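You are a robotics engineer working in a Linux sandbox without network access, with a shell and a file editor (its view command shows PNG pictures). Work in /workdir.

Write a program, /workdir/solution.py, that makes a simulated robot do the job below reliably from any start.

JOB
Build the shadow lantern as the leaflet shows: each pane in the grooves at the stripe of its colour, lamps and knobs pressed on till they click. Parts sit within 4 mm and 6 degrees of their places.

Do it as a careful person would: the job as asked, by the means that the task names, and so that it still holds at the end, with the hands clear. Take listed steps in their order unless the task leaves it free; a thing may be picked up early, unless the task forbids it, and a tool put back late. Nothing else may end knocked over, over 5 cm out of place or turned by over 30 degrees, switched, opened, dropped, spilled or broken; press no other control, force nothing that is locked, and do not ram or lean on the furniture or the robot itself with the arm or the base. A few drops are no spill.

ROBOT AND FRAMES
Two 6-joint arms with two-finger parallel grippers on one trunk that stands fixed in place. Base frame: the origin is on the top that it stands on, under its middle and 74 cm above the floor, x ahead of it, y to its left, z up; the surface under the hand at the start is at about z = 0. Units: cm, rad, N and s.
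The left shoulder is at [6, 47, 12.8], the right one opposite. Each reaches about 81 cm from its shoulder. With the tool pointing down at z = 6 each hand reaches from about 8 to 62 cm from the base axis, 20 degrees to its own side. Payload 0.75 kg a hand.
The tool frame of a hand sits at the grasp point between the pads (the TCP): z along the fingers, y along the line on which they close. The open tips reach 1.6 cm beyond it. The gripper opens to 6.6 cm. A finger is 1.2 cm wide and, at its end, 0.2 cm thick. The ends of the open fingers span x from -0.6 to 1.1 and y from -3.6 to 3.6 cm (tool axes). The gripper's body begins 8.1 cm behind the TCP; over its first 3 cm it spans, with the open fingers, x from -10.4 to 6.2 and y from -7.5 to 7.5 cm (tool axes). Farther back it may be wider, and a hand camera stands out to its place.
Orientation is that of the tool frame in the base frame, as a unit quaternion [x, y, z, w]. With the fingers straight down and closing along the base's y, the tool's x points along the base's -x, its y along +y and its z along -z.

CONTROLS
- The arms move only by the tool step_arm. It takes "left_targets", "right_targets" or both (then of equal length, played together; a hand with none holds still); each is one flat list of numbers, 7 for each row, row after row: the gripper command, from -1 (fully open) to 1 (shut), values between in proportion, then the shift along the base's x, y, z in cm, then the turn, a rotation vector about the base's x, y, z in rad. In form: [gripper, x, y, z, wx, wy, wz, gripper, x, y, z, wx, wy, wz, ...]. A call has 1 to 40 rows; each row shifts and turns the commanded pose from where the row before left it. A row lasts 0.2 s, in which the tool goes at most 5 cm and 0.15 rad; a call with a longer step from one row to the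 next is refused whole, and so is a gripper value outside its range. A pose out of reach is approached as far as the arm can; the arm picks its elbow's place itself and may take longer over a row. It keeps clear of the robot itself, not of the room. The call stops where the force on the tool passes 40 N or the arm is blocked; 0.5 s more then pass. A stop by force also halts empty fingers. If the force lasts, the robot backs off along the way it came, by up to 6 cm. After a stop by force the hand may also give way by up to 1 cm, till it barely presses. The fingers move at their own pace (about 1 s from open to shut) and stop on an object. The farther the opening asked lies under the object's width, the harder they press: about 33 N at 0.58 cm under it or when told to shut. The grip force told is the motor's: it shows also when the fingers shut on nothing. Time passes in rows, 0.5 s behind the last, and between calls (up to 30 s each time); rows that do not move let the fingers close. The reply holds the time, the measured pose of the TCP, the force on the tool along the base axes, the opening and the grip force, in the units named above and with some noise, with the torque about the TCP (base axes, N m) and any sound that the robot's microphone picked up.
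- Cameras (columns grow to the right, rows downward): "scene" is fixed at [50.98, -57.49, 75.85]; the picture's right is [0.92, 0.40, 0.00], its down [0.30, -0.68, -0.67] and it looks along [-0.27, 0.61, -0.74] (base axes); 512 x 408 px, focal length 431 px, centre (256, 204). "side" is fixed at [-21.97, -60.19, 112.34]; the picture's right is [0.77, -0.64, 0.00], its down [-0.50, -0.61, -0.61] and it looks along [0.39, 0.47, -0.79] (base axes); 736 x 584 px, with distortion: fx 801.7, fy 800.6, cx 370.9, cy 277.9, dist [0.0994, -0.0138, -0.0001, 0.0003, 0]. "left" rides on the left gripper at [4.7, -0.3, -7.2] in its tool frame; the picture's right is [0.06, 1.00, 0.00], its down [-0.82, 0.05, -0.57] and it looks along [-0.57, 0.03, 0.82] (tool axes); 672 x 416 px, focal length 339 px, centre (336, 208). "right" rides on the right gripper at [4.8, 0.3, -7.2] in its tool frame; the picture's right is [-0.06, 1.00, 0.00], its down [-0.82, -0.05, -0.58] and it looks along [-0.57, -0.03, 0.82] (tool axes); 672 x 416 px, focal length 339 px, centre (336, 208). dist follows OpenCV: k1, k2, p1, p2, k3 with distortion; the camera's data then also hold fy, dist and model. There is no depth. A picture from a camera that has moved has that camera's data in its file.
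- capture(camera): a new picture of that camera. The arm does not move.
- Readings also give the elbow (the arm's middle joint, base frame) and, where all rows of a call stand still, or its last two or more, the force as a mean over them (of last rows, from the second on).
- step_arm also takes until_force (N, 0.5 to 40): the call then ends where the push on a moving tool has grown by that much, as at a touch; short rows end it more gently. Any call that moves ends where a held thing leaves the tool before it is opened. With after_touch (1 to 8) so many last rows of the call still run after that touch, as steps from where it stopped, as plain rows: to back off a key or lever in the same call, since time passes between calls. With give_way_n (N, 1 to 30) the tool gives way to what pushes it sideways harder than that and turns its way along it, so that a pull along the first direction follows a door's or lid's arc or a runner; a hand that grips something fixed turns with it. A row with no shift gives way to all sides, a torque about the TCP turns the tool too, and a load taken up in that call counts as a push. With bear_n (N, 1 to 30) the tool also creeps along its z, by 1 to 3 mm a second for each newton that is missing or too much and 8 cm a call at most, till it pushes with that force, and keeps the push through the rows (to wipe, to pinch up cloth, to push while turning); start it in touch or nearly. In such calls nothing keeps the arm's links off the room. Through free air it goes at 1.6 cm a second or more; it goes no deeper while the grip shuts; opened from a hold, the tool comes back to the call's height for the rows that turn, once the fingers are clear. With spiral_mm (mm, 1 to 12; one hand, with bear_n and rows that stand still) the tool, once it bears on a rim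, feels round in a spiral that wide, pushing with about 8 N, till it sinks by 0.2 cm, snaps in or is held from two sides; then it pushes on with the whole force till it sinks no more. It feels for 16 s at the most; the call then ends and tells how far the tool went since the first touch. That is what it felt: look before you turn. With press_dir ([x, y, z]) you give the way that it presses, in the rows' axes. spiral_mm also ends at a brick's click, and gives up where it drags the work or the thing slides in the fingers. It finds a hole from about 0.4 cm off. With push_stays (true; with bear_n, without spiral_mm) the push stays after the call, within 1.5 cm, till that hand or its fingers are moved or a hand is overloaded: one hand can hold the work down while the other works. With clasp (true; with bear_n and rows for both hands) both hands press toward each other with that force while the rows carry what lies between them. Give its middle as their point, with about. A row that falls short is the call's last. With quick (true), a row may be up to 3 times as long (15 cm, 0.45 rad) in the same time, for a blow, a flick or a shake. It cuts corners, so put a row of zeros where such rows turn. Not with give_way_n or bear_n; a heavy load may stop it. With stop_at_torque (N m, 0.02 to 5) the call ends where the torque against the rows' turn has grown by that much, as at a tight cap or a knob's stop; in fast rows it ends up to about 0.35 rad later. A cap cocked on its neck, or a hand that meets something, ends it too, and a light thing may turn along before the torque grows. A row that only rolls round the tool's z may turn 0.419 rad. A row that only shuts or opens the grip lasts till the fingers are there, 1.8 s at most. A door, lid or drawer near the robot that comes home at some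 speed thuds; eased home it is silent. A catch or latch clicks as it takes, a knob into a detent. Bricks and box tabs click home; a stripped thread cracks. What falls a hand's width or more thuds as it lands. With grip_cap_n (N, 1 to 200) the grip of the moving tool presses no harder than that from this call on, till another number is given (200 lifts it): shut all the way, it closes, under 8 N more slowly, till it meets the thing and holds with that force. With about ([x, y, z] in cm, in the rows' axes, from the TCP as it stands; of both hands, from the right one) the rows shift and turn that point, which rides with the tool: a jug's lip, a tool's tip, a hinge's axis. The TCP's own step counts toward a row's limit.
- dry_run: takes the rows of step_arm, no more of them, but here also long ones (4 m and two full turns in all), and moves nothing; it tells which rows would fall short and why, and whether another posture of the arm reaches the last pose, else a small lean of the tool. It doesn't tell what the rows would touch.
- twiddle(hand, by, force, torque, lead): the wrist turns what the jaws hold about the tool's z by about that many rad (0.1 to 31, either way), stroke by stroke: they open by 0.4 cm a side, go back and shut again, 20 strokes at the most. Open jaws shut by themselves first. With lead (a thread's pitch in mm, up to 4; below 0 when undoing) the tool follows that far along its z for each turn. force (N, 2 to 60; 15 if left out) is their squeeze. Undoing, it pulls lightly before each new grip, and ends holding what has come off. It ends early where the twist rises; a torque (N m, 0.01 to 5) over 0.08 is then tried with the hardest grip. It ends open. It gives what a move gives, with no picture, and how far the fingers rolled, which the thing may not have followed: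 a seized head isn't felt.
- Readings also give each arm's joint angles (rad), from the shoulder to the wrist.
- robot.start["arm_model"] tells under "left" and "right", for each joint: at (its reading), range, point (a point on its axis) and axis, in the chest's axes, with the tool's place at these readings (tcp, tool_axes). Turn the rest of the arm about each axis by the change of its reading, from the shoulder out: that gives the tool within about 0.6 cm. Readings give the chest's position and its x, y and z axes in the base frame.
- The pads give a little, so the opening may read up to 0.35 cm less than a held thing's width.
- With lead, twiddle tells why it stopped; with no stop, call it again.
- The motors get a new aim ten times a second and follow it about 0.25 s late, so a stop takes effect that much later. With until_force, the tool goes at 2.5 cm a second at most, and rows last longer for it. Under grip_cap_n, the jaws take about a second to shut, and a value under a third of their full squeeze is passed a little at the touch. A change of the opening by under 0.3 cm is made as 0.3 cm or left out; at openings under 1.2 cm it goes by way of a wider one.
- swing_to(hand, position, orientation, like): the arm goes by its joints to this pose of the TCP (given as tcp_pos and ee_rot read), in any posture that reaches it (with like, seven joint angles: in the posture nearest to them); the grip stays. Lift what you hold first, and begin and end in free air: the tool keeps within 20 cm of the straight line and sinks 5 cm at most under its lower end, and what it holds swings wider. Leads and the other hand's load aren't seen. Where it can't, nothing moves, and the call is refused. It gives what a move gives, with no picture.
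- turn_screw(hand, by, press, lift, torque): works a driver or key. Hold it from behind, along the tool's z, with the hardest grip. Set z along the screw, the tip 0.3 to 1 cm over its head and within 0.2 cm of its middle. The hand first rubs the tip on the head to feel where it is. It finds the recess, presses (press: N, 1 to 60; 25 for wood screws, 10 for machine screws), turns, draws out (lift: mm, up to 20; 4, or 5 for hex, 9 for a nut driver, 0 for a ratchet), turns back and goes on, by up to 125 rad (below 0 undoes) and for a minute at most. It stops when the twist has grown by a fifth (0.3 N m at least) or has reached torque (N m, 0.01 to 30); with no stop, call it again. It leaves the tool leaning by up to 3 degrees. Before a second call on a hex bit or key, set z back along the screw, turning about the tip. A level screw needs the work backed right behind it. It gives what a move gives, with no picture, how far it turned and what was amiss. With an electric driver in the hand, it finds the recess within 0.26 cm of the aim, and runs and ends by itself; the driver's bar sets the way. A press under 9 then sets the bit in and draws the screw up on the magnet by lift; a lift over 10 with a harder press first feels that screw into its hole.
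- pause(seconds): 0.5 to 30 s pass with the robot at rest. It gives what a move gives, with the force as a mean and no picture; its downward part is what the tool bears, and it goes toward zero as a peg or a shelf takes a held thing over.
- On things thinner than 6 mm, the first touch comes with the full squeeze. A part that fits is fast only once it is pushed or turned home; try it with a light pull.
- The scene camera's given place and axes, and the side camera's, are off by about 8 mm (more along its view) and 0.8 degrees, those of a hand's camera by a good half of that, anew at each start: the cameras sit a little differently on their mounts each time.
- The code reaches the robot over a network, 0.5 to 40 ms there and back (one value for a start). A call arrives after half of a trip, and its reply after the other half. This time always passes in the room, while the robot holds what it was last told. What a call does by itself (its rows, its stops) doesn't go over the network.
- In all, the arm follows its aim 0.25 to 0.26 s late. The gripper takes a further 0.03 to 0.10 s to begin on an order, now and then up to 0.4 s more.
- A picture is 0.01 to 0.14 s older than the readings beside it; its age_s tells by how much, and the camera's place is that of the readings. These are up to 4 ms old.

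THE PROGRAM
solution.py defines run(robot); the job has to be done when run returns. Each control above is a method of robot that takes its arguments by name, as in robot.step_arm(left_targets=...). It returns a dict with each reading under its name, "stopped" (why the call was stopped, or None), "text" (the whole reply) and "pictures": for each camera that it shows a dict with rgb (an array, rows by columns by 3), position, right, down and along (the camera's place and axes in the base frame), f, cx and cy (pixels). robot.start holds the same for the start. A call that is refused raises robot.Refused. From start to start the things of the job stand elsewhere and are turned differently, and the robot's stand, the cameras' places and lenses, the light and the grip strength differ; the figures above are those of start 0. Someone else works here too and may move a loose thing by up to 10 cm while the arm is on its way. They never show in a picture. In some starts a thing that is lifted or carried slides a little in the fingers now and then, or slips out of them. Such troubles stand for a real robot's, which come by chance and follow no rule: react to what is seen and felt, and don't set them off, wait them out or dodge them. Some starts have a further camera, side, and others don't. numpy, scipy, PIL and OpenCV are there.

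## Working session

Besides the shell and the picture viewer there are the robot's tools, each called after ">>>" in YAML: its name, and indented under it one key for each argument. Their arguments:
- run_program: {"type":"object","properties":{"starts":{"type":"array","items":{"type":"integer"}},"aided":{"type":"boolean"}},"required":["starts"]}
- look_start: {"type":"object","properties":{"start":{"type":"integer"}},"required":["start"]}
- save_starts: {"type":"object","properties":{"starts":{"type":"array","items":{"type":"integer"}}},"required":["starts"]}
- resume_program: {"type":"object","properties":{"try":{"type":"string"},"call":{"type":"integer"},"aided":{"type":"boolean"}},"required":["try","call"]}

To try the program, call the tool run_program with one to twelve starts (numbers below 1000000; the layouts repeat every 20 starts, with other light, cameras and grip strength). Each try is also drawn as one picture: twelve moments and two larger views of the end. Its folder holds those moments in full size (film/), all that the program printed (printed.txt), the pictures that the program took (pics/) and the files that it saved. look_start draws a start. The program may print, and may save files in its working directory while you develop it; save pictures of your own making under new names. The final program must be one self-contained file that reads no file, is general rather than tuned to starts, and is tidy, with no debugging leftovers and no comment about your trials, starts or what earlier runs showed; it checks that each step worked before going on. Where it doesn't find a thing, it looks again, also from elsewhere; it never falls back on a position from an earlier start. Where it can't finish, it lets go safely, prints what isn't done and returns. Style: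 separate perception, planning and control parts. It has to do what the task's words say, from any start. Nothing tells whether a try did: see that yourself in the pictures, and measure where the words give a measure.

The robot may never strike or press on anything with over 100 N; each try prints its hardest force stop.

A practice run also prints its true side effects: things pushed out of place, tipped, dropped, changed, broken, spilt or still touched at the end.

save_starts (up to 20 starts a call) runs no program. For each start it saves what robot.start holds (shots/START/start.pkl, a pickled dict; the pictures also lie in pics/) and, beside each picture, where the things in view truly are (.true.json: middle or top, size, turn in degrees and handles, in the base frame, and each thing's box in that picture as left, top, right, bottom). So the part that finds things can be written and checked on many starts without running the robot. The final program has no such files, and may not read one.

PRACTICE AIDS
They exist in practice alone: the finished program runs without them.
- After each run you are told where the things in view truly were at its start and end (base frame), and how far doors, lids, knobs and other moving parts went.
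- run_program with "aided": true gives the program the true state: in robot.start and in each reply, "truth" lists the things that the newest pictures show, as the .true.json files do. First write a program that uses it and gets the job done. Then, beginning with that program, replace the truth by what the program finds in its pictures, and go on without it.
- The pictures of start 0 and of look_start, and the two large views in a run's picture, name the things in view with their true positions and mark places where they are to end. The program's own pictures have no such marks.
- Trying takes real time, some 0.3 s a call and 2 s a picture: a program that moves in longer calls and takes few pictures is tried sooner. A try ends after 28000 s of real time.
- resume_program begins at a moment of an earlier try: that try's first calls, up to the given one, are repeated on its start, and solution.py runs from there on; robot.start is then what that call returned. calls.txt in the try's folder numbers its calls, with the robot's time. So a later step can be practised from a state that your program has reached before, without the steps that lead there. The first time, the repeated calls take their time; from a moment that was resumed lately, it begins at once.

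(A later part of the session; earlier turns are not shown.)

```bash
cd /workdir; cat src/a_geometry.py src/b_shapes.py src/c_parts.py
```

```text
"""Builds the shadow lantern in the leaflet's order.

Perception fits the edges of the kit's parts to the hand cameras' pictures, together with the errors of both arms.
Planning chooses grasps, free routes and viewpoints. Control lowers each part into its seat after the other hand's
camera has measured it there, presses lamps and knobs till they click, and checks each step before the next.
"""

import copy
import heapq
import itertools
from contextlib import contextmanager
from dataclasses import dataclass, field, replace
from functools import lru_cache, partial

import cv2
import numpy as np
from scipy.spatial import ConvexHull
from scipy.spatial.transform import Rotation

# ======================================================================================
# Geometry: rigid transforms are 4 x 4 matrices; lengths are in cm, angles in rad
# ======================================================================================

DEG = np.pi / 180
UP = np.array([0.0, 0.0, 1.0])


def rot(vector):
    return cv2.Rodrigues(np.asarray(vector, float))[0]


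def rot_z(angle):
    c, s = np.cos(angle), np.sin(angle)
    return np.array([[c, -s, 0], [s, c, 0], [0, 0, 1]])


def rot_y(angle):
    c, s = np.cos(angle), np.sin(angle)
    return np.array([[c, 0, s], [0, 1, 0], [-s, 0, c]])


def rotvec(R):
    return Rotation.from_matrix(R).as_rotvec()


def rigid(R=None, p=(0, 0, 0)):
    T = np.eye(4)
    T[:3, :3] = np.eye(3) if R is None else R
    T[:3, 3] = p
    return T


def upright(x=0.0, y=0.0, z=0.0, yaw=0.0):
    return rigid(rot_z(yaw), (x, y, z))


def inverse(T):
    return rigid(T[:3, :3].T, -T[:3, :3].T @ T[:3, 3])


def apply(T, points):
    return np.asarray(points, float) @ T[:3, :3].T + T[:3, 3]


def nudged(T, twist):
    """T shifted and turned in its own axes."""
    return T @ rigid(rot(twist[3:]), twist[:3])


def twist_between(A, B):
    """The twist that takes A to B, in A's axes."""
    D = inverse(A) @ B
    return np.r_[D[:3, 3], rotvec(D[:3, :3])]


def shifted(T, shift):
    """T shifted in its parent's axes."""
    return rigid(None, shift) @ T


def yaw_of(T):
    return np.arctan2(T[1, 0] - T[0, 1], T[0, 0] + T[1, 1])


def lean_of(T):
    return np.arccos(np.clip(T[2, 2], -1, 1))


def wrapped(angle, period=2 * np.pi):
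    return (angle + period / 2) % period - period / 2


def unit(v):
    v = np.asarray(v, float)
    return v / (np.linalg.norm(v, axis=-1, keepdims=True) + 1e-12)


def heading(azimuth):
    return np.array([np.cos(azimuth), np.sin(azimuth), 0.0])


def adjoint(T):
    """Turns a twist in T's own axes into the same motion in its parent's."""
    R, (x, y, z) = T[:3, :3], T[:3, 3]
    return np.block([[R, np.array([[0, -z, y], [z, 0, -x], [-y, x, 0]]) @ R], [np.zeros((3, 3)), R]])


class Solid:
    """The convex hull of up to 24 points."""

    def __init__(self, points):
        hull = ConvexHull(np.array(points, float))
        self.corners = hull.points[hull.vertices]
        self.planes = hull.equations[np.unique(hull.equations.round(5), axis=0, return_index=True)[1]]
        on = np.abs(self.corners @ self.planes[:, :3].T + self.planes[:, 3]) < 1e-4
        ends = np.argwhere(np.triu(on.astype(int) @ on.T >= 2, 1))
        edges = self.corners[ends[:, 0]] - self.corners[ends[:, 1]]
        self.edges = self._distinct(edges[np.argsort(-np.linalg.norm(edges, axis=1))], 5)
        self.normals = self._distinct(self.planes[:, :3], 9)

    @staticmethod
    def _distinct(ways, count):
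        ways = unit(ways)
        return np.resize(ways[~np.triu(np.abs(ways @ ways.T) > 0.999, 1).any(0)], (count, 3))


class Hull:
    """Several solids, stacked for distance queries."""

    def __init__(self, corners, normals, edges):
        self.corners, self.normals, self.edges = corners, normals, edges
        self.low, self.high = corners.min(1), corners.max(1)

    @classmethod
    def of(cls, solids):
        return cls(np.array([np.resize(s.corners, (24, 3)) for s in solids]),
                   np.array([s.normals for s in solids]), np.array([s.edges for s in solids]))

    @classmethod
    def joined(cls, hulls):
        return cls(*(np.concatenate([getattr(h, name) for h in hulls]) for name in ("corners", "normals", "edges")))

    def at(self, T):
        return Hull(apply(T, self.corners), self.normals @ T[:3, :3].T, self.edges @ T[:3, :3].T)

    def distance(self, other, limit):
        """The gap to another hull by separating axes; gaps over the limit read as the limit."""
        apart = np.maximum(self.low[:, None] - other.high, other.low - self.high[:, None])
        i, j = np.nonzero(apart.max(2) < limit)
        if not len(i):
            return limit
        skew = np.cross(self.edges[i][:, :, None], other.edges[j][:, None]).reshape(len(i), -1, 3)
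        axes = np.concatenate([self.normals[i], other.normals[j], unit(skew + 1e-9)], 1).transpose(0, 2, 1)
        a, b = self.corners[i] @ axes, other.corners[j] @ axes
        gaps = np.maximum(a.min(1) - b.max(1), b.min(1) - a.max(1)).max(1)
        return min(limit, np.maximum(gaps, np.linalg.norm(apart[i, j].clip(0), axis=1) - 9 * (gaps < 0)).min())




# ======================================================================================
# Perception 1: shapes, as sampled edges and convex solids
# ======================================================================================

# How the inner side of an edge differs from the outer one: weights on log R, G, B, and on any change at all.
ANY, BRIGHT, DARK, RED, YELLOW, WARM, GOLD = range(7)
CONTRASTS = np.array([[0, 0, 0, 2], [1.4, 0.9, 0, 0], [-1.4, -0.9, 0, 0], [3, -3, 0, 0], [1, 2, -3, 0],
                      [3, 0, -3, 0], [1, 2, -3, 0.7]], np.float32)
EDGE_STEP = 0.2


class Shape:
    """Edges that show in pictures, and convex solids that hide what lies behind them."""

    def __init__(self, glossy=False):
        self.glossy, self.scale = glossy, np.ones(3)
        self.rows, self.cones, self.solids = [], [], []

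    def _edge(self, at, along, inward, face_a, face_b, kind, length):
        columns = [np.broadcast_to(np.asarray(c, float), np.shape(at)) for c in (at, along, inward, face_a, face_b)]
        self.rows.append(np.c_[np.hstack(columns), np.full(len(at), kind), np.full(len(at), length / len(at))])

    def line(self, a, b, face_a, face_b, kind, inward=None, step=EDGE_STEP):
        """An edge between two faces, seen where it is an outline; with one face, a marking."""
        a, b = np.array(a, float), np.array(b, float)
        length = np.linalg.norm(b - a)
        count = max(2, round(length / step))
        trim = min(0.1 / length, 0.2)
        at = a + np.linspace(trim, 1 - trim, count)[:, None] * (b - a)
        inward = -np.add(face_a, face_b) if inward is None else inward
        self._edge(at, unit(b - a), inward, face_a, face_b, kind, length)

    def patch(self, corners, face, kind, step=EDGE_STEP):
        corners = np.array(corners, float)
        for a, b in zip(corners, np.roll(corners, -1, 0)):
            self.line(a, b, face, face, kind, corners.mean(0) - (a + b) / 2, step)

    def flat_patch(self, x, y, z, half_x, half_y, kind):
        self.patch([(x + i * half_x, y + j * half_y, z) for i, j in ((1, 1), (-1, 1), (-1, -1), (1, -1))], UP, kind)

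    def ring(self, x, y, z, radius, face_a, face_b, kind, inward=None):
        """A level circle; its faces are given as (outward, upward) normals."""
        count = int(np.clip(round(radius * 6) * 6, 18, 90))
        angle = np.arange(count) * 2 * np.pi / count
        out = np.c_[np.cos(angle), np.sin(angle), 0 * angle]
        a, b = (face[0] * out + face[1] * UP for face in (face_a, face_b))
        if inward is None:
            inward = -out if np.allclose(face_a, face_b) else -(a + b)
        self._edge((x, y, z) + radius * out, np.cross(UP, out), inward, a, b, kind, 2 * np.pi * radius)

    def spot(self, x, y, z, radius, kind):
        self.ring(x, y, z, radius, (0, 1), (0, 1), kind)

    def band(self, low, high, radius, kind):
        for z, inward in ((low, UP), (high, -UP)):
            self.ring(0, 0, z, radius, (1, 0), (1, 0), kind, inward)

    def solid(self, points):
        self.solids.append(Solid(points))

    def box(self, low, high, kind=None, opaque=True, step=EDGE_STEP):
        ends = np.array([low, high], float)
        if opaque:
            self.solid(list(itertools.product(*ends.T)))
        if kind is None:
            return
        for axis, i, j in itertools.product(range(3), (0, 1), (0, 1)):
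            u, v = (axis + 1) % 3, (axis + 2) % 3
            a = ends[0].copy()
            a[u], a[v] = ends[i, u], ends[j, v]
            b = a.copy()
            b[axis] = ends[1, axis]
            self.line(a, b, np.eye(3)[u] * (2 * i - 1), np.eye(3)[v] * (2 * j - 1), kind, step=step)

    def turned(self, profile, kind, x=0.0, y=0.0, opaque=True):
        """A convex body of revolution with flat ends; the profile lists (radius, z) upward."""
        profile = np.array(profile, float)
        slopes = np.diff(profile, axis=0)
        faces = [(0, -1), *unit(np.c_[slopes[:, 1], -slopes[:, 0]]), (0, 1)]
        if kind is not None:
            for (radius, z), below, above in zip(profile, faces, faces[1:]):
                self.ring(x, y, z, radius, below, above, kind)
            self.cones += [(x, y, a, b, face, kind) for a, b, face in zip(profile, profile[1:], faces[1:])]
        if opaque:
            around = [1.04 * heading(k * np.pi / 4) for k in range(8)]
            self.solid([(x, y, z) + radius * way for radius, z in profile for way in around])

    def done(self):
        self.rows = np.vstack(self.rows) if self.rows else np.zeros((0, 17))
        self.corners = np.vstack([solid.corners for solid in self.solids])
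        self.hull = Hull.of(self.solids)
        return self

    @classmethod
    def joined(cls, placed):
        """One shape made of others, each upright in its place."""
        whole = cls()
        for shape, T in placed:
            ways = shape.rows[:, 3:15].reshape(-1, 3) @ T[:3, :3].T
            whole.rows.append(np.c_[apply(T, shape.rows[:, :3]), ways.reshape(-1, 12), shape.rows[:, 15:]])
            whole.cones += [(*apply(T, (x, y, 0))[:2], a + (0, T[2, 3]), b + (0, T[2, 3]), *rest)
                            for x, y, a, b, *rest in shape.cones]
            whole.solids += [Solid(apply(T, solid.corners)) for solid in shape.solids]
        return whole.done()

    def outline(self, eye):
        """Rows of (point, tangent, inward, kind, length) and whether each faces the eye."""
        rows, eye = self.rows, eye / self.scale
        sight = unit(eye - rows[:, :3])
        a, b = (rows[:, 9:12] * sight).sum(1), (rows[:, 12:15] * sight).sum(1)
        marking = (rows[:, 9:12] == rows[:, 12:15]).all(1)
        grazing = 0.2 if self.glossy else 0.03
        parts = [rows[:, [0, 1, 2, 3, 4, 5, 6, 7, 8, 15, 16]]]
        shown = [np.where(marking, a > 0.12, (np.minimum(a, b) < 0) & (np.maximum(a, b) > grazing))]
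        for x, y, low, high, face, kind in self.cones:
            to_eye = eye - (x, y, low[1])
            cosine = (face[0] * low[0] - face[1] * to_eye[2]) / (face[0] * np.hypot(*to_eye[:2]) + 1e-9)
            length = np.linalg.norm(high - low)
            count = max(2, round(length / EDGE_STEP))
            radius, z = (low + ((np.arange(count) + 0.5) / count)[:, None] * (high - low)).T
            for side in (1, -1):
                out = heading(np.arctan2(to_eye[1], to_eye[0]) + side * np.arccos(np.clip(cosine, -1, 1)))
                at = (x, y, 0) + np.outer(radius, out) + np.outer(z, UP)
                rest = np.r_[unit(at[-1] - at[0]), -out, kind, length / count]
                parts.append(np.c_[at, np.tile(rest, (count, 1))])
                shown.append(np.full(count, abs(cosine) < 0.95))
        return np.vstack(parts) * np.r_[self.scale, np.ones(8)], np.concatenate(shown)

    def squashed(self, share):
        """The shape pressed along its y to that share of its width."""
        shape = copy.copy(self)
        shape.scale = np.array([1 + 0.2 * (1 - share), share, 1])
        return shape


# ======================================================================================
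# Perception 2: the kit and the gripper
# ======================================================================================

DECK = 2.4     # the height of the base's top
CORNER = 4.91  # from the base's middle to a post's axis, along x and along y
CORNERS = [(x * CORNER, y * CORNER) for x, y in itertools.product((1, -1), repeat=2)]


def base_shape():
    """The plinth with its stripes, its sockets for the posts and the spindle, and its lamp holders."""
    shape = Shape(glossy=True)
    shape.box((-7, -7, 0.18), (7, 7, DECK), DARK, step=0.3)
    for side in (1, -1):
        shape.flat_patch(side * 6.18, 0, DECK, 0.58, 3.65, YELLOW)
        shape.flat_patch(0, side * 6.18, DECK, 3.65, 0.58, RED)
        shape.turned([(0.73, DECK), (0.73, 2.78)], BRIGHT, side * 1.76)
        shape.turned([(0.29, 2.78), (0.29, 3.8)], None, side * 1.76)
    for x, y in CORNERS:
        shape.flat_patch(x, y, DECK, 0.92, 0.92, DARK)
    shape.spot(0, 0, DECK, 0.6, DARK)
    return shape.done()


def lamp_shape():
    shape = Shape()
    shape.turned([(0.725, 0), (0.69, 2.55), (0.57, 2.76)], BRIGHT)
    shape.ring(0, 0, 1.34, 0.725, (1, 0), (1, 0), YELLOW, UP)
    return shape.done()


def wheel_shape():
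    """An open ring, and the hub with its bore."""
    shape = Shape()
    shape.turned([(2.81, 0), (2.81, 1.01)], YELLOW, opaque=False)
    shape.turned([(2.81, 0), (2.81, 0.85)], None)
    shape.ring(0, 0, 1.01, 2.81, (1, 0), (0, -1), ANY, -UP)
    for radius in (0.7, 0.31):
        shape.spot(0, 0, 1.13, radius, ANY)
    return shape.done()


def drum_shape():
    shape = Shape()
    shape.turned([(2.92, 0), (2.92, 6.4)], ANY)
    for low in (0.42, 5.61):
        shape.band(low, low + 0.38, 2.92, RED)
    shape.turned([(0.8, 6.4), (0.8, 7.0)], ANY)
    shape.spot(0, 0, 7.0, 0.3, DARK)
    return shape.done()


def spindle_shape():
    shape = Shape()
    shape.turned([(0.48, 0), (0.6, 0.12), (0.6, 10.56)], ANY)
    shape.turned([(0.25, 10.56), (0.25, 12.68), (0.15, 12.85)], ANY)
    return shape.done()


def post_shape():
    """A square bar with a groove in each face and a pin on top."""
    shape, half, top = Shape(glossy=True), 0.877, 12.68
    shape.box((-half, -half, 0), (half, half, top), RED)
    for k, side in itertools.product(range(4), (1, -1)):
        out, across = heading(k * np.pi / 2), side * heading((k + 1) * np.pi / 2)
        foot = half * out + 0.225 * across
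        shape.line(foot + 1.9 * UP, foot + top * UP, out, out, BRIGHT, across, 0.4)
    shape.turned([(0.3, top), (0.3, 14.52), (0.1, 14.85)], ANY)
    return shape.done()


def pane_shape(kind, print_kind):
    """A plate with five-petalled blossoms printed on both faces."""
    shape, skin, height = Shape(), 0.145, 10.72
    shape.box((-skin, -4.35, 0), (skin, 4.35, height), kind)
    blossoms = [(0, 0, 1, 30)] + [(2.43 * y, 3.755 * z, 0.3, 15) for y, z in itertools.product((1, -1), repeat=2)]
    for (y, z, scale, count), side in itertools.product(blossoms, (1, -1)):
        angle = np.arange(count) * 2 * np.pi / count
        off = wrapped(angle, 2 * np.pi / 5)
        radius = scale * (1.08 * np.cos(off) + np.sqrt(0.81 ** 2 - (1.08 * np.sin(off)) ** 2))
        outline = np.c_[0 * angle, radius * np.sin(angle), radius * np.cos(angle)]
        shape.patch(outline + (side * skin, y, z + height / 2), (side, 0, 0), print_kind)
    return shape.done()


def frame_shape():
    shape, outer, inner, top = Shape(glossy=True), 6.06, 3.9, 0.78
    shape.box((-outer, -outer, 0), (outer, outer, top), RED, opaque=False)
    for k in range(4):
        R = rot_z(k * np.pi / 2)
        shape.solid([R @ p for p in itertools.product((inner, outer), (-outer, outer), (0, top))])
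        for z, face in ((top, UP), (0, -UP)):
            shape.line(R @ (inner, -inner, z), R @ (inner, inner, z), face, -R[:, 0], RED)
        shape.spot(*R @ (4.9, 4.9, top), 0.355, DARK)
    return shape.done()


def knob_shape():
    shape = Shape()
    shape.turned([(0.74, 0), (0.74, 0.41)], GOLD)
    shape.turned([(0.66, 0.58), (0.85, 1.02), (0.85, 1.7), (0.58, 2.08), (0.1, 2.42)], GOLD, opaque=False)
    shape.turned([(0.78, 0.7), (0.78, 1.8), (0.2, 2.45)], None)
    return shape.done()


def block_shape(x, y, z):
    shape = Shape()
    shape.box((-x, -y, 0), (x, y, z), ANY, step=0.4)
    return shape.done()


def finger_shape(side):
    """A finger in the tool's frame, with its tip's inner face at y = 0."""
    shape = Shape()
    flip = np.array([1, side, 1])
    near, far = np.array([0.92, 0, 1.7]) * flip, np.array([-0.06, 0, 1.7]) * flip
    facing = unit((1, 0, -1.5))
    shape.line(near, far, facing, facing, DARK, -UP + side * np.array([0, 1, 0]), 0.1)
    shape.line(far, (-1.79, 0.476, -2.9) * flip, facing, facing, DARK, (0, side, 0))
    shape.line((0.92, 0.181, 1.7) * flip, (1.444, 1.31, -0.9) * flip, facing, facing, DARK, (0, -side, -1))
    shape.solid(np.array([(0.92, 0, 1.7), (-0.06, 0, 1.7), (0.92, 0.18, 1.7), (-0.06, 0.18, 1.7),
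                          (2.12, 0.6, -4.2), (2.12, 2.8, -4.2), (-2.28, 0.6, -4.2), (-2.28, 2.8, -4.2)]) * flip)
    shape.box(*np.sort(np.array([(-2.4, 0.2, -7.4), (2.4, 2.9, -3.9)]) * flip, 0))
    return shape.done()


def boxes_shape(*boxes):
    shape = Shape()
    for low, high in boxes:
        shape.box(low, high)
    return shape.done()


FINGERS = {side: finger_shape(side) for side in (1, -1)}
PALM = boxes_shape(((-2.2, -7.6, -10), (2.2, 7.6, -7.0)), ((-2.8, -2.9, -22.5), (3.2, 2.9, -10)),
                   ((2, -1.7, -9.8), (6.3, 1.7, -6.6)), ((-10.6, -2.6, -14.5), (-2.8, 2.6, -9.3)))
FOREARM = boxes_shape(((-2.8, -3.2, -33), (2.8, 3.2, 2)))
ELBOW = boxes_shape(((-8, -5.2, -8), (2.5, 5.2, 2.5)))
```

```bash
cd /workdir; cat src/d_fitting.py
```

```text
# ======================================================================================
# Perception 3: one joint belief about all poses, corrected by the edges in pictures
# ======================================================================================

JUMP_STRAIN = 15  # the chi-square beyond which a correction speaks for a jump


class Pose:
    """A link in a chain of rigid transforms."""

    def __init__(self, T):
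        self.T = self.mean = T


def composed(chain):
    T = np.eye(4)
    for pose in chain:
        T = T @ pose.T
    return T


def spread(shift, rise, lean, turn):
    """Standard deviations for a pose whose z is upright: cm, cm, degrees, degrees."""
    return np.array([shift, shift, rise, lean * DEG, lean * DEG, turn * DEG])


class Belief:
    """The uncertain poses, with the joint covariance of their twists."""

    def __init__(self):
        self.poses, self.cov = [], np.zeros((0, 0))

    def _span(self, pose):
        return 6 * self.poses.index(pose) + np.arange(6)

    def add(self, T, deviations):
        self.poses.append(Pose(T))
        self.cov = np.pad(self.cov, (0, 6))
        self.loosen(self.poses[-1], deviations)
        return self.poses[-1]

    def drop(self, pose):
        if pose in self.poses:
            span = self._span(pose)
            self.cov = np.delete(np.delete(self.cov, span, 0), span, 1)
            self.poses.remove(pose)

    def loosen(self, pose, deviations):
        span = self._span(pose)
        self.cov[span, span] += np.square(deviations)

    def sensitivity(self, viewer, chain):
        """How a chain's end moves against a viewer's, in its own axes, with all the twists."""
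        result = np.zeros((6, len(self.cov)))
        from_world = inverse(composed(chain))
        for poses, sign in ((chain, 1), (viewer, -1)):
            T = from_world
            for pose in poses:
                T = T @ pose.T
                if pose in self.poses:
                    result[:, self._span(pose)] += sign * adjoint(T)
        return result

    def try_out(self, twists):
        for pose, twist in zip(self.poses, np.reshape(twists, (-1, 6))):
            pose.T = nudged(pose.mean, twist)

    def revert(self):
        for pose in self.poses:
            pose.T = pose.mean

    def accept(self, fit):
        self.try_out(fit.twists)
        self.cov = self.informed(fit.information)
        for pose in self.poses:
            pose.mean = pose.T

    def informed(self, information):
        cov = np.linalg.solve(np.eye(len(self.cov)) + self.cov @ information, self.cov)
        return (cov + cov.T) / 2

    def remember(self):
        return {pose: pose.mean for pose in self.poses}, self.cov.copy()

    def recall(self, memory):
        """Forgets what has since been learnt about the poses in a memory; newer ones stay as they are."""
        means, cov = memory
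        kept = [pose for pose in means if pose in self.poses]
        then = np.concatenate([6 * list(means).index(pose) + np.arange(6) for pose in kept])
        now = np.concatenate([self._span(pose) for pose in kept])
        self.cov[now] = self.cov[:, now] = 0
        self.cov[np.ix_(now, now)] = cov[np.ix_(then, then)]
        for pose in kept:
            pose.T = pose.mean = means[pose]


class Item:
    """A shape at the end of a chain of poses. It is fitted, or it only hides others."""

    def __init__(self, shape, chain, fitted=True, margin=0.1, owner=None):
        self.shape, self.chain, self.fitted, self.margin, self.owner = shape, tuple(chain), fitted, margin, owner

    @property
    def T(self):
        return composed(self.chain)


class Shot:
    """A picture, the chain of poses that leads to its camera, and the items it may show."""

    def __init__(self, picture, chain, items=()):
        self.rgb = None
        if "rgb" in picture:
            self.rgb = np.asarray(picture["rgb"], np.float32)
            self.log = np.log(cv2.GaussianBlur(self.rgb, (0, 0), 1.3) + 14)
        self.focal, self.centre = picture["f"], np.array([picture["cx"], picture["cy"]]) - 0.5
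        self.size = 2 * self.centre + 1
        self.chain, self.items = tuple(chain), list(items)
        self.freeze()

    def freeze(self):
        """Notes where the camera and the items are by the present poses."""
        self.T = composed(self.chain)
        self.placed = {item: inverse(self.T) @ item.T for item in self.items}

    def pixels(self, seen):
        return seen[..., :2] / np.maximum(seen[..., 2:], 1e-3) * self.focal + self.centre

    def project(self, points):
        return self.pixels(apply(inverse(self.T), points))

    def inside(self, pixels, border=3):
        return ((pixels > border) & (pixels < self.size - 1 - border)).all(-1)

    def hidden(self, seen, owner=None):
        """Which of these points, in the camera's frame, lie behind some item."""
        result, ways = np.zeros(len(seen), bool), unit(seen)
        for item, T in self.placed.items():
            low, high = item.shape.hull.low.min(0), item.shape.hull.high.max(0)
            middle, bound = apply(T, (low + high) / 2), np.linalg.norm(high - low) / 2 + item.margin
            near = np.flatnonzero(~result & (middle @ middle - (ways @ middle) ** 2 < bound ** 2))
            rays, eye = seen[near] @ T[:3, :3], -T[:3, 3] @ T[:3, :3]
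            for solid in item.shape.solids if len(near) else ():
                planes = solid.planes
                room = (-0.05 if item is owner else item.margin) - planes[:, 3] - planes[:, :3] @ eye
                speed = rays @ planes[:, :3].T + 1e-12
                when = room / speed
                enter = np.where(speed < 0, when, 0).max(1)
                result[near[enter < np.where(speed > 0, when, 1).min(1).clip(max=1)]] = True
        return result


def sample(image, points):
    points = np.asarray(points, np.float32)
    return cv2.remap(image, points[..., 0], points[..., 1], cv2.INTER_LINEAR, borderMode=cv2.BORDER_REPLICATE)


class Contour:
    """The visible edge points of one item in one shot, and where the picture has them."""

    BIAS = np.array([0.35, 0.15, 0.15])  # px, common to all points: across the edges, rightward, downward

    def __init__(self, shot, item, gap=3.5, framed=True):
        self.shot, self.item = shot, item
        T = shot.placed[item]
        rows, shown = item.shape.outline(inverse(T)[:3, 3])
        seen = apply(T, rows[:, :3])
        pixel = shot.pixels(seen)
        along, inward = (shot.pixels(seen + 0.01 * rows[:, k:k + 3] @ T[:3, :3].T) - pixel for k in (3, 6))
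        length = np.linalg.norm(along, axis=1) * 100 * rows[:, 10]
        index = np.flatnonzero(shown & (seen[:, 2] > 2) & (shot.inside(pixel) | (not framed)))
        index = index[np.diff(np.cumsum(np.minimum(length[index], gap)) // gap, prepend=0) > 0]
        self.index = index = index[~shot.hidden(seen[index], item)]
        self.points, self.kind = rows[index, :3], rows[index, 9].astype(int)
        self.pixel, self.along = pixel[index], unit(along[index])
        normal = self.along[:, ::-1] * (1, -1)
        self.normal = normal * np.sign((normal * inward[index]).sum(1, keepdims=True) + 1e-12)
        self.target, self.quality = self.pixel, np.zeros(len(index))

    def __len__(self):
        return len(self.index)

    def contrast(self, inner, outer, gain=1.5):
        """How well the log colours on both sides suit each point's kind, from -1 to 1."""
        change, weights, gold = inner - outer, CONTRASTS[self.kind], self.kind == GOLD
        signed, loose = (change @ weights[:, :3, None])[..., 0], weights[:, 3] > 0
        signed[loose] = np.maximum(signed[loose], weights[loose, 3:] * np.linalg.norm(change[loose], axis=-1))
        signed[gold] *= np.clip((inner[gold] @ (1, 0, -1) - 0.35) / 0.3, 0, 1)
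        return np.tanh(signed * gain)

    def support(self, at, span):
        """The contrast found with the points at these pixels, given as points x trials x 2."""
        normal = span * self.normal[:, None]
        return self.contrast(sample(self.shot.log, at + normal), sample(self.shot.log, at - normal))

    def match(self, reach):
        """Finds the best edge across each point, within about reach pixels."""
        steps = np.arange(-np.ceil(reach) - 4, np.ceil(reach) + 5)
        across = self.pixel[:, None] + steps[:, None] * self.normal[:, None]
        colour = sum(sample(self.shot.rgb, across + k * self.along[:, None]) for k in (-1.5, -0.5, 0.5, 1.5)) / 4
        slope = np.linalg.norm(colour[:, 2:] - colour[:, :-2], axis=2) / 2
        before, peak, after = slope[:, :-2], slope[:, 1:-1], slope[:, 2:]
        log = np.log(colour + 14)
        quality = self.contrast((log[:, 3:-1] + log[:, 4:]) / 2, (log[:, 1:-3] + log[:, :-4]) / 2, 3).clip(0)
        quality *= (peak >= before) & (peak > after)
        quality *= np.clip((peak - 2) / 5, 0, 1)
        place = steps[2:-2] + 0.5 * (before - after) / np.minimum(before - 2 * peak + after, -1e-6)
        best = (quality * np.sqrt(peak) * np.exp(-np.minimum((place / reach) ** 2, 30))).argmax(1)
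        rows = np.arange(len(best))
        self.quality = quality[rows, best]
        self.target = self.pixel + (place[rows, best] * (self.quality > 0))[:, None] * self.normal

    def flow(self):
        """The derivatives of the points' pixels by the item's twist."""
        T = self.shot.placed[self.item]
        seen = apply(T, self.points)
        lens = np.zeros((len(seen), 2, 3))
        lens[:, 0, 0] = lens[:, 1, 1] = 1
        lens[:, :, 2] = -seen[:, :2] / seen[:, 2:]
        lens = lens @ T[:3, :3] * (self.shot.focal / seen[:, 2, None, None])
        return np.concatenate([lens, np.cross(self.points[:, None], lens)], 2)

    def misses(self):
        return ((self.target - self.shot.pixels(apply(self.shot.placed[self.item], self.points))) * self.normal).sum(1)

    def evidence(self, weight):
        """The information on the item's twist and the pull on it, less what a bias would explain."""
        slope = np.c_[np.einsum("nj,njk->nk", self.normal, self.flow()), np.ones(len(self)), self.normal]
        both = slope.T @ (weight[:, None] * np.c_[slope, self.misses()])
        both = both[:6] - both[:6, 6:9] @ np.linalg.solve(both[6:, 6:9] + np.diag(self.BIAS ** -2), both[6:])
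        return both[:, :6], both[:, 9]

    def hits(self):
        """For each point, how surely the picture has its edge where the fit puts it."""
        return np.minimum(self.quality * 2, 1) * (np.abs(self.misses()) < 1.4)


def contours_of(shots, gap=3.5):
    for shot in shots:
        shot.freeze()
    found = [Contour(shot, item, gap) for shot in shots for item in shot.items if item.fitted]
    return [contour for contour in found if len(contour) > 3]


class Fit:
    """Finds the twists that lay the items' edges on those in the shots; the belief stays as it is."""

    def __init__(self, belief, shots, reaches=(6, 3.5, 2, 1.5), twists=None):
        self.twists = np.zeros(len(belief.cov)) if twists is None else twists
        belief.try_out(self.twists)
        for reach in reaches:
            self.contours = contours_of(shots)
            links = [belief.sensitivity(c.shot.chain, c.item.chain) for c in self.contours]
            for contour in self.contours:
                contour.match(reach)
            for scale in (reach, reach / 2, max(reach / 3, 0.6)):
                self._step(belief, links, scale)
                for shot in shots:
                    shot.freeze()
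        self.hits = [contour.hits() for contour in self.contours]
        self.score = sum(hits.sum() for hits in self.hits) - self.strain
        belief.revert()

    def _step(self, belief, links, scale):
        count = len(self.twists)
        self.information, pull = np.zeros((count, count)), np.zeros(count)
        for contour, link in zip(self.contours, links):
            weight = contour.quality / (1 + (contour.misses() / scale) ** 2) ** 1.5 / max(scale, 0.8) ** 2
            information, push = contour.evidence(weight)
            self.information += link.T @ information @ link
            pull += link.T @ push
        force = np.linalg.solve(np.eye(count) + self.information @ belief.cov, pull + self.information @ self.twists)
        self.twists = belief.cov @ force
        self.strain = force @ self.twists
        belief.try_out(self.twists)

    def share(self, *owners):
        """The share of these owners' visible edge points that were found, and their count."""
        hits = np.concatenate([[]] + [h for c, h in zip(self.contours, self.hits) if c.item.owner in owners])
        return (hits.mean() if len(hits) else 0.0), len(hits)

    def share_beyond(self, pose):
        """The same for all that moves with a pose."""
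        return self.share(*[contour.item.owner for contour in self.contours if pose in contour.item.chain])


def search(belief, shots):
    """Like Fit, but also begun from the best places in a sweep of the poses over all that the belief allows."""
    contours = contours_of(shots, gap=8)
    if not contours:
        return Fit(belief, shots, (1.5,))
    values, vectors = np.linalg.eigh(belief.cov)
    root = vectors * np.sqrt(values.clip(0))
    flows = [c.flow() @ (belief.sensitivity(c.shot.chain, c.item.chain) @ root) for c in contours]
    across = np.concatenate([np.einsum("nj,njk->nk", c.normal, flow) for c, flow in zip(contours, flows)])
    _, sizes, ways = np.linalg.svd(across / np.sqrt(len(across)), full_matrices=False)
    sizes, ways = sizes[:4], ways[:4]
    pitch = 2.2
    while np.prod(2 * (3 * sizes // pitch) + 1) > 9000:
        pitch *= 1.1
    grid = [np.arange(-(3 * size // pitch), 3 * size // pitch + 1) * pitch / max(size, 1e-6) for size in sizes]
    trials = np.array(list(itertools.product(*grid)))
    trials = trials[np.linalg.norm(trials, axis=1) < 3.3]
    support = -0.5 * np.square(trials).sum(1)
    for contour, flow in zip(contours, flows):
        at = contour.pixel[:, None] + (flow @ ways.T @ trials.T).transpose(0, 2, 1)
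        support += (contour.support(at, max(2, pitch * 0.7)) * contour.shot.inside(at, 0)).sum(0)
    fits = []
    while len(fits) < 3 and np.isfinite(support.max()):
        k = support.argmax()
        fits.append(Fit(belief, shots, (max(5, pitch * 1.5), 3), root @ (ways.T @ trials[k])))
        taken = np.linalg.norm((trials - trials[k]) * sizes, axis=1) < 2.2 * pitch
        support[taken | (support < 0.7 * support[k])] = -np.inf
    starts = max(fits, key=lambda fit: fit.score).twists, None
    return max((Fit(belief, shots, (3, 2, 1.5), twists) for twists in starts), key=lambda fit: fit.score)


def search_from(pose, twists, belief, shots):
    """Like search, but begun anew with one pose moved by each of these twists; the best beginning stays."""
    results = []
    for T in [nudged(pose.mean, twist) for twist in twists]:
        pose.T = pose.mean = T
        results.append((search(belief, shots), T))
    fit, pose.mean = max(results, key=lambda result: result[0].score)
    belief.revert()
    return fit


def search_with_jumps(jumps, belief, shots):
    """Like search, but where the shots speak for it, poses may have jumped: each by its deviations in jumps.

    A jump earns nothing by merely bringing more edges into view.
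    """
    best = search(belief, shots)
    for pose, deviations in jumps.items():
        share, points = best.share_beyond(pose)
        needed, cov = 7 + 0.06 * points, belief.cov.copy()
        if (1 - share) * points < needed and best.strain < JUMP_STRAIN:
            continue
        belief.loosen(pose, deviations)
        jumped = search(belief, shots)
        share, points_then = jumped.share_beyond(pose)
        gain = jumped.score - best.score - share * max(0, points_then - 1.15 * points)
        print("      jump%s %.0f/%.0f" % ("!" * int(gain > needed or min(gain, best.strain - jumped.strain) > JUMP_STRAIN), gain, needed), end="")  # DBG
        if gain > needed or min(gain, best.strain - jumped.strain) > JUMP_STRAIN:
            best = jumped
        else:
            belief.cov = cov
    return best


def sweep(shots, shape, rest, period, area, pitch):
    """Where in the area a shape may be in its resting pose, by the shots' edges: (x, y, yaw), the best first."""
    reach = np.linalg.norm(apply(rest, shape.corners)[:, :2], axis=1).max()
    yaws = np.linspace(0, period, int(period * reach / pitch / 1.3) + 1, endpoint=False)
    tile = int(8 / pitch)
    xs, ys = (low + pitch * np.arange(-((low - high) // (pitch * tile)) * tile) for low, high in area)
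    votes, counts = np.zeros((2, len(xs), len(ys), len(yaws)))
    for shot in shots:
        shot.freeze()
        rows, columns = np.mgrid[0:shot.size[1]:4, 0:shot.size[0]:4]
        rays = np.dstack([(np.dstack([columns, rows]) - shot.centre) / shot.focal, np.ones(rows.shape)])
        clear = ~shot.hidden(rays.reshape(-1, 3) * 14).reshape(rows.shape)
        clear = np.pad(clear[1:-1, 1:-1], 1).astype(np.float32)
        alone = copy.copy(shot)
        for i, j in itertools.product(range(0, len(xs), tile), range(0, len(ys), tile)):
            spots = np.array(list(itertools.product(xs[i:i + tile], ys[j:j + tile], [0])))
            middle = spots.mean(0)
            depth = apply(inverse(shot.T), middle)[2]
            if not 8 < depth < 60 or not shot.inside(shot.project(middle), -(4 + reach / 2) * shot.focal / depth):
                continue
            shifts = ((spots - middle) @ shot.T[:3, :3]).astype(np.float32)
            for k, yaw in enumerate(yaws):
                item = Item(shape, [Pose(upright(*middle, yaw) @ rest)])
                alone.items = [item]
                alone.freeze()
                contour = Contour(alone, item, max(0.25, reach / 6) * shot.focal / depth, framed=False)
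                if len(contour) < 4:
                    continue
                at = shot.pixels(apply(alone.placed[item], contour.points).astype(np.float32)[:, None] + shifts)
                shown = sample(clear, at / 4)
                support = contour.support(at, max(2.0, 0.7 * pitch * shot.focal / depth))
                votes[i:i + tile, j:j + tile, k] += (support * shown).mean(0).reshape(tile, tile)
                counts[i:i + tile, j:j + tile, k] += shown.mean(0).reshape(tile, tile)
    score = votes / (counts + 0.6) * np.outer(xs <= area[0][1], ys <= area[1][1])[..., None]
    for _ in range(12):
        i, j, k = np.unravel_index(score.argmax(), score.shape)
        if score[i, j, k] < 0.15:
            return
        yield xs[i], ys[j], yaws[k]
        near = np.hypot(*np.meshgrid(xs - xs[i], ys - ys[j], indexing="ij")) < max(1.0, reach / 4)
        score[near[:, :, None] & (np.abs(wrapped(yaws - yaws[k], period or 1)) < 15 * DEG)] = 0
```

```bash
cd /workdir; cat src/e_kit.py src/f_arm.py
```

```text
# ======================================================================================
# The kit: how each kind of part rests, is held and is seated
# ======================================================================================

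TRAY = 0.4  # the height of the trays' floors


@dataclass(eq=False)
class Kind:
    name: str
    shape: Shape
    hand: str
    period: float        # the turn that leaves it the same; 0 for a round part
    rest: float          # the height of its foot as the kit comes
    lift: float = 0      # how far it must rise to come free
    width: float = 0     # between the pads
    pinches: tuple = ()  # (x, y, z, azimuth) of the points where it may be held
    tip: float = 0       # the height of the point that finds the seat
    entry: float = 0     # how far over its seat it first meets the rim
    clear: float = 0     # how far over its seat it may come in from the side
    perch: float = 1.1   # how far over the rim it is measured, clear of all that stands beside its way in
    squeeze: float = 200
    soft: bool = False   # it gives in the grip
    press: float = 0     # the most that its click may take, in N
    host: object = None  # the kind of part that it is set on, if not the base
    span: float = 0      # from its axis to the points that must find the seat

    @property
    def opening(self):
        return min(OPEN, self.width + 1.6)

    @property
    def release(self):
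        return min(OPEN, self.width + 1.0)

    @property
    def steady(self):
        """Whether it is wide enough to be set down again safely."""
        return self.width > 2

    @property
    def wide(self):
        return self.steady or self.span > 3

    @property
    def home(self):
        """How far over its seat it may seem to stop, before any pressing, and yet be in."""
        return 0.45 if self.press else 0.3

    @property
    def lying(self):
        """Its pose on the table when it has fallen over, about its middle."""
        return rigid(rot_y(np.pi / 2), (-self.shape.corners[:, 2].max() / 2, 0, self.width / 2))

    @property
    def lever(self):
        return abs(self.pinches[0][2] - self.tip) + self.span

    @property
    def grip_doubt(self):
        """How far it may sit from its planned place between the pads; a long part pivots more easily."""
        return np.array([0.15, 0.04, 0.15, 0.008, 0.008 + 0.003 * self.lever, 0.008])

    @property
    def gauge(self):
        """Turns a twist of the part into errors in cm that matter at its seat."""
        sway = adjoint(rigid(None, -self.tip * UP))
        return np.diag([1, 1, 0.3, 1.0, 1.0, self.span]) @ sway


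BASE = Kind("base", base_shape(), "right", period=np.pi, rest=0)
LAMP = Kind("lamp", lamp_shape(), "right", period=0, rest=TRAY, lift=2.0, width=1.4,
            pinches=((0, 0, 1.6, 0),), entry=1.0, clear=2.6, press=45)
SPINDLE = Kind("spindle", spindle_shape(), "right", period=0, rest=0.7, lift=3.2, width=1.2,
               pinches=((0, 0, 9.4, 0),), entry=1.72, clear=6.2)
DRUM = Kind("drum", drum_shape(), "right", period=0, rest=TRAY, lift=2.0, width=5.8,
            pinches=((0, 0, 5.2, 0),), tip=6.4, entry=2.18, clear=9.6, squeeze=8, soft=True, host=SPINDLE)
WHEEL = Kind("vane wheel", wheel_shape(), "right", period=0, rest=1.2, lift=2.0, width=5.6,
             pinches=((0, 0, 0.75, 0),), entry=1.4, clear=3.0, squeeze=8, host=SPINDLE)
POST = Kind("post", post_shape(), "left", period=np.pi / 2, rest=0.7, lift=3.2, width=1.76,
            pinches=((0, 0, 11.2, 0), (0, 0, 11.9, 0)), entry=1.71, clear=3.4, span=0.9)
RED_PANE = Kind("red pane", pane_shape(RED, BRIGHT), "right", period=np.pi, rest=0.7, lift=3.4, width=0.3,
                pinches=tuple((0, y, 9.6, np.pi / 2) for y in (0, 1.5, -1.5)),
                entry=10.97, clear=14.3, perch=2.9, span=4.3, host=POST)
YELLOW_PANE = replace(RED_PANE, name="yellow pane", shape=pane_shape(YELLOW, DARK))
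FRAME = Kind("top frame", frame_shape(), "left", period=np.pi / 2, rest=1.15, lift=2.5, width=2.16,
             pinches=tuple((x, 0, 0.5, np.pi / 2) for x in (-4.98, 4.98)), entry=2.03, clear=3.5, span=6.9, host=POST)
KNOB = Kind("knob", knob_shape(), "left", period=0, rest=TRAY, lift=3.5, width=1.7,
            pinches=((0, 0, 1.35, 0),), entry=1.28, clear=2.7, press=45, host=POST)

# The leaflet's steps in their order: each lists kinds of parts with their seats on the base.
LEAFLET = [
    [(LAMP, upright(x, 0, 2.87)) for x in (1.76, -1.76)],
    [(SPINDLE, upright(z=0.68))],
    [(DRUM, upright(z=5.08))],
    [(WHEEL, upright(z=12.08))],
    [(POST, upright(x, y, 0.69)) for x, y in CORNERS],
    [((YELLOW_PANE, RED_PANE)[k % 2], upright(yaw=k * np.pi / 2) @ upright(CORNER, 0, DECK)) for k in range(4)],
    [(FRAME, upright(z=13.47))],
    [(KNOB, upright(x, y, 14.22)) for x, y in CORNERS],
]


@dataclass(eq=False)
class Stand:
    """A wooden block that holds parts upright in a row of slots."""
    name: str
    shape: Shape
    hand: str
    period: float
    kinds: tuple
    slots: list
    filler: Shape  # what any of its parts looks like
    pinches, rest = (), TRAY

    def filled(self):
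        whole = Shape.joined([(self.shape, np.eye(4))] + [(self.filler, slot) for slot in self.slots])
        return Kind(self.name, whole, self.hand, self.period, self.rest)


ROW = [upright(x, 0, 0.3) for x in (-7.5, -2.5, 2.5, 7.5)]
PANE_RACK = Stand("pane rack", block_shape(9, 5.4, 2.2), "right", np.pi,
                  (RED_PANE, YELLOW_PANE), ROW, pane_shape(WARM, ANY))
POST_RACK = Stand("post rack", block_shape(9.77, 1.61, 2.0), "left", np.pi, (POST,), ROW, POST.shape)
SPINDLE_BLOCK = Stand("spindle block", block_shape(1.39, 1.39, 2.05), "right", np.pi / 2,
                      (SPINDLE,), [upright(z=0.3)], SPINDLE.shape)


# ======================================================================================
# Kinematics: the arm as its motors read it, and as it truly stands
# ======================================================================================

SHOULDERS = {"left": np.array([6, 47, 12.8]), "right": np.array([6, -47, 12.8])}
UPPER_ARM, LOWER_ARM, HAND = np.array([5.955, 0, 30]), 30.0, 19.97
STRAIGHT = np.arctan2(UPPER_ARM[0], UPPER_ARM[2])  # the elbow's reading when the arm is stretched out
# The swing stops short, so that the right arm can always fold back past the cabinet.
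JOINT_LOW = np.array([-2.9, -1.7, 0.5, -2.0, 0.25, -2.9])
JOINT_HIGH = np.array([1.78, 1.17, 2.8, 2.0, 2.1, 2.9])
LEEWAY = 0.14  # how far a move may go past the range that plans keep to
DOWN = np.diag([-1.0, 1.0, -1.0])
OPEN = 6.6
PAD_GIVE = 0.12  # how much narrower than a softly held thing the opening reads

# How far each link may truly lie from its nominal place, shoulder to tool: cm, then rad.
LINK_ERRORS = np.array([[0.4, 0.3, 0.12, 0.004, 0.01, 0.02], [0.1, 0.05, 0.05, 0.002, 0.02, 0.002],
                        [0.15, 0.05, 0.1, 0.002, 0.025, 0.002], [0.1, 0.05, 0.1, 0.002, 0.003, 0.05],
                        [0.03, 0.03, 0.03, 0.002, 0.035, 0.002], [0.03, 0.03, 0.03, 0.002, 0.002, 0.04],
                        [0.1, 0.05, 0.1, 0.004, 0.005, 0.002]])
WANDER = 0.15  # the share of these errors that is new after a travel of one radian
MOUNT_ERROR = np.array([0.4, 0.4, 0.6, 0.008, 0.008, 0.008])
MOUNT_DEPTHS = np.outer(np.linspace(-2.4, 2.4, 7), np.eye(6)[2])
READING_ERROR = np.array([0.02, 0.02, 0.02, 0.0006, 0.0006, 0.0006])
POSE_NOISE, JOINT_NOISE = np.repeat([0.01, 0.001], 3), 0.00055
MIRROR = {"left": np.array([-1, 1, 1, -1, 1, -1]), "right": np.ones(6)}


def links(hand, q):
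    return [rigid(None, SHOULDERS[hand]), rigid(rot_z(q[0])), rigid(rot_y(q[1]), rot_y(q[1]) @ UPPER_ARM),
            rigid(rot_y(q[2]), rot_y(q[2]) @ UP * LOWER_ARM), rigid(rot_z(q[3])), rigid(rot_y(q[4])),
            rigid(rot_z(q[5]), HAND * UP)]


def forward(hand, q):
    return np.linalg.multi_dot(links(hand, q))


def backward(hand, T):
    """The joint angles for a pose, with the elbow up; None where it is out of reach."""
    wrist = T[:3, 3] - HAND * T[:3, 2] - SHOULDERS[hand]
    upper = np.linalg.norm(UPPER_ARM)
    cosine = (wrist @ wrist - upper ** 2 - LOWER_ARM ** 2) / (2 * upper * LOWER_ARM)
    if abs(cosine) > 1:
        return None
    bend, swing = np.arccos(cosine), np.arctan2(wrist[1], wrist[0])
    pitch = (np.arctan2(np.hypot(*wrist[:2]), wrist[2]) - STRAIGHT
             - np.arctan2(LOWER_ARM * np.sin(bend), upper + LOWER_ARM * cosine))
    M = (rot_z(swing) @ rot_y(pitch + bend + STRAIGHT)).T @ T[:3, :3]
    return np.array([swing, pitch, bend + STRAIGHT, np.arctan2(M[1, 2], M[0, 2]), np.arccos(np.clip(M[2, 2], -1, 1)),
                     np.arctan2(M[2, 1], -M[2, 0])])


def outreach(q):
    """How far the wrist is from the axis of the swing; on that axis, a pose no longer tells the arm how to swing."""
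    return (rot_y(q[1]) @ (UPPER_ARM + rot_y(q[2]) @ UP * LOWER_ARM))[0]


def within_range(q, leeway=0.0):
    return (q > JOINT_LOW - leeway).all() and (q < JOINT_HIGH + leeway).all() and outreach(q) > 3 - 10 * leeway


def jacobian(hand, q, point):
    """The motion of a point on the tool (3 rows) and the tool's turn (3 rows) with each joint."""
    frames = list(itertools.accumulate(links(hand, q), np.matmul))
    axes = np.array([frame[:3, k] for frame, k in zip(frames, (2, 1, 1, 2, 1, 2))])
    return np.r_[np.cross(axes, point - np.array([frame[:3, 3] for frame in frames[:6]])).T, axes.T]


def read_pose(reply, hand):
    return rigid(Rotation.from_quat(reply[hand + "_ee_rot"]).as_matrix(), reply[hand + "_tcp_pos"])


def read_joints(reply, hand):
    """The joint angles that best suit both their own rounded readings and the tool's pose."""
    q = np.delete(reply[hand + "_joint angles"], 2) * MIRROR[hand]
    read, nominal = read_pose(reply, hand), forward(hand, q)
    miss = np.r_[read[:3, 3] - nominal[:3, 3], rotvec(read[:3, :3] @ nominal[:3, :3].T)] / POSE_NOISE
    slope = jacobian(hand, q, nominal[:3, 3]) / POSE_NOISE[:, None]
    return q + np.linalg.solve(slope.T @ slope + np.eye(6) / JOINT_NOISE ** 2, slope.T @ miss)


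def camera_pose(picture):
    axes = np.array([picture["right"], picture["down"], picture["along"]]).T
    return rigid(Rotation.from_matrix(axes).as_matrix(), picture["position"])


def tool_turn(azimuth, tilt):
    """The fingers lean from straight down toward the azimuth, with the camera behind them."""
    return rot_z(azimuth) @ rot_y(-tilt) @ DOWN


class Arm:
    """What is known of one arm: its readings, the errors of its links and its camera's mount."""

    def __init__(self, hand, belief, start):
        self.hand, self.belief = hand, belief
        self.errors = [belief.add(np.eye(4), deviations) for deviations in LINK_ERRORS]
        picture = start["pictures"][hand]
        self.lens = {key: picture[key] for key in ("f", "cx", "cy")}
        self.nominal_mount = inverse(read_pose(start, hand)) @ camera_pose(picture)
        self.mount = belief.add(self.nominal_mount, MOUNT_ERROR)
        self.jitters, self.noted, self.trail = [], None, []
        self.read(start)

    def read(self, reply):
        self.angles, self.q = reply[self.hand + "_joint angles"], read_joints(reply, self.hand)
        self.gap = reply[self.hand + "_finger_gap"]
        self.force = np.array(reply[self.hand + "_ft_force"])

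    def chain(self, q=None):
        nominal = links(self.hand, self.q if q is None else q)
        return tuple(pose for link, error in zip(nominal, self.errors) for pose in (Pose(link), error))

    def wander(self, travel):
        for error, deviations in zip(self.errors, LINK_ERRORS):
            self.belief.loosen(error, WANDER * np.sqrt(travel) * deviations)

    def stance(self):
        """The chain for the present readings, with their small error as an uncertain pose."""
        travel = np.abs(self.q - self.noted[0]).max() if self.noted else 0
        if not self.noted or travel > 0.0025:
            self.wander(travel)
            self.jitters.append(self.belief.add(np.eye(4), READING_ERROR))
            if len(self.jitters) > 6:
                self.belief.drop(self.jitters.pop(0))
            self.noted = self.q, self.chain() + (self.jitters[-1],)
        return self.noted[1]

    def pose(self, q=None):
        return composed(self.chain(q))

    def joints_for(self, T, leeway=0.0):
        """The readings at which the tool truly has this pose; None where it cannot."""
        nominal = shifted(T, 2 * unit(SHOULDERS[self.hand] - T[:3, 3]))
        for _ in range(3):
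            q = backward(self.hand, nominal)
            if q is None:
                return None
            nominal = T @ inverse(self.pose(q)) @ nominal
        q = backward(self.hand, nominal)
        return q if q is not None and within_range(q, leeway) else None

    def items(self, chain, own_view):
        fingers = [Item(shape, chain + (Pose(upright(y=side * self.gap / 2)),), False, 0.12, self)
                   for side, shape in FINGERS.items()]
        return fingers if own_view else fingers + [Item(PALM, chain, False, 0.3), Item(FOREARM, chain[:8], False, 0.3)]
```

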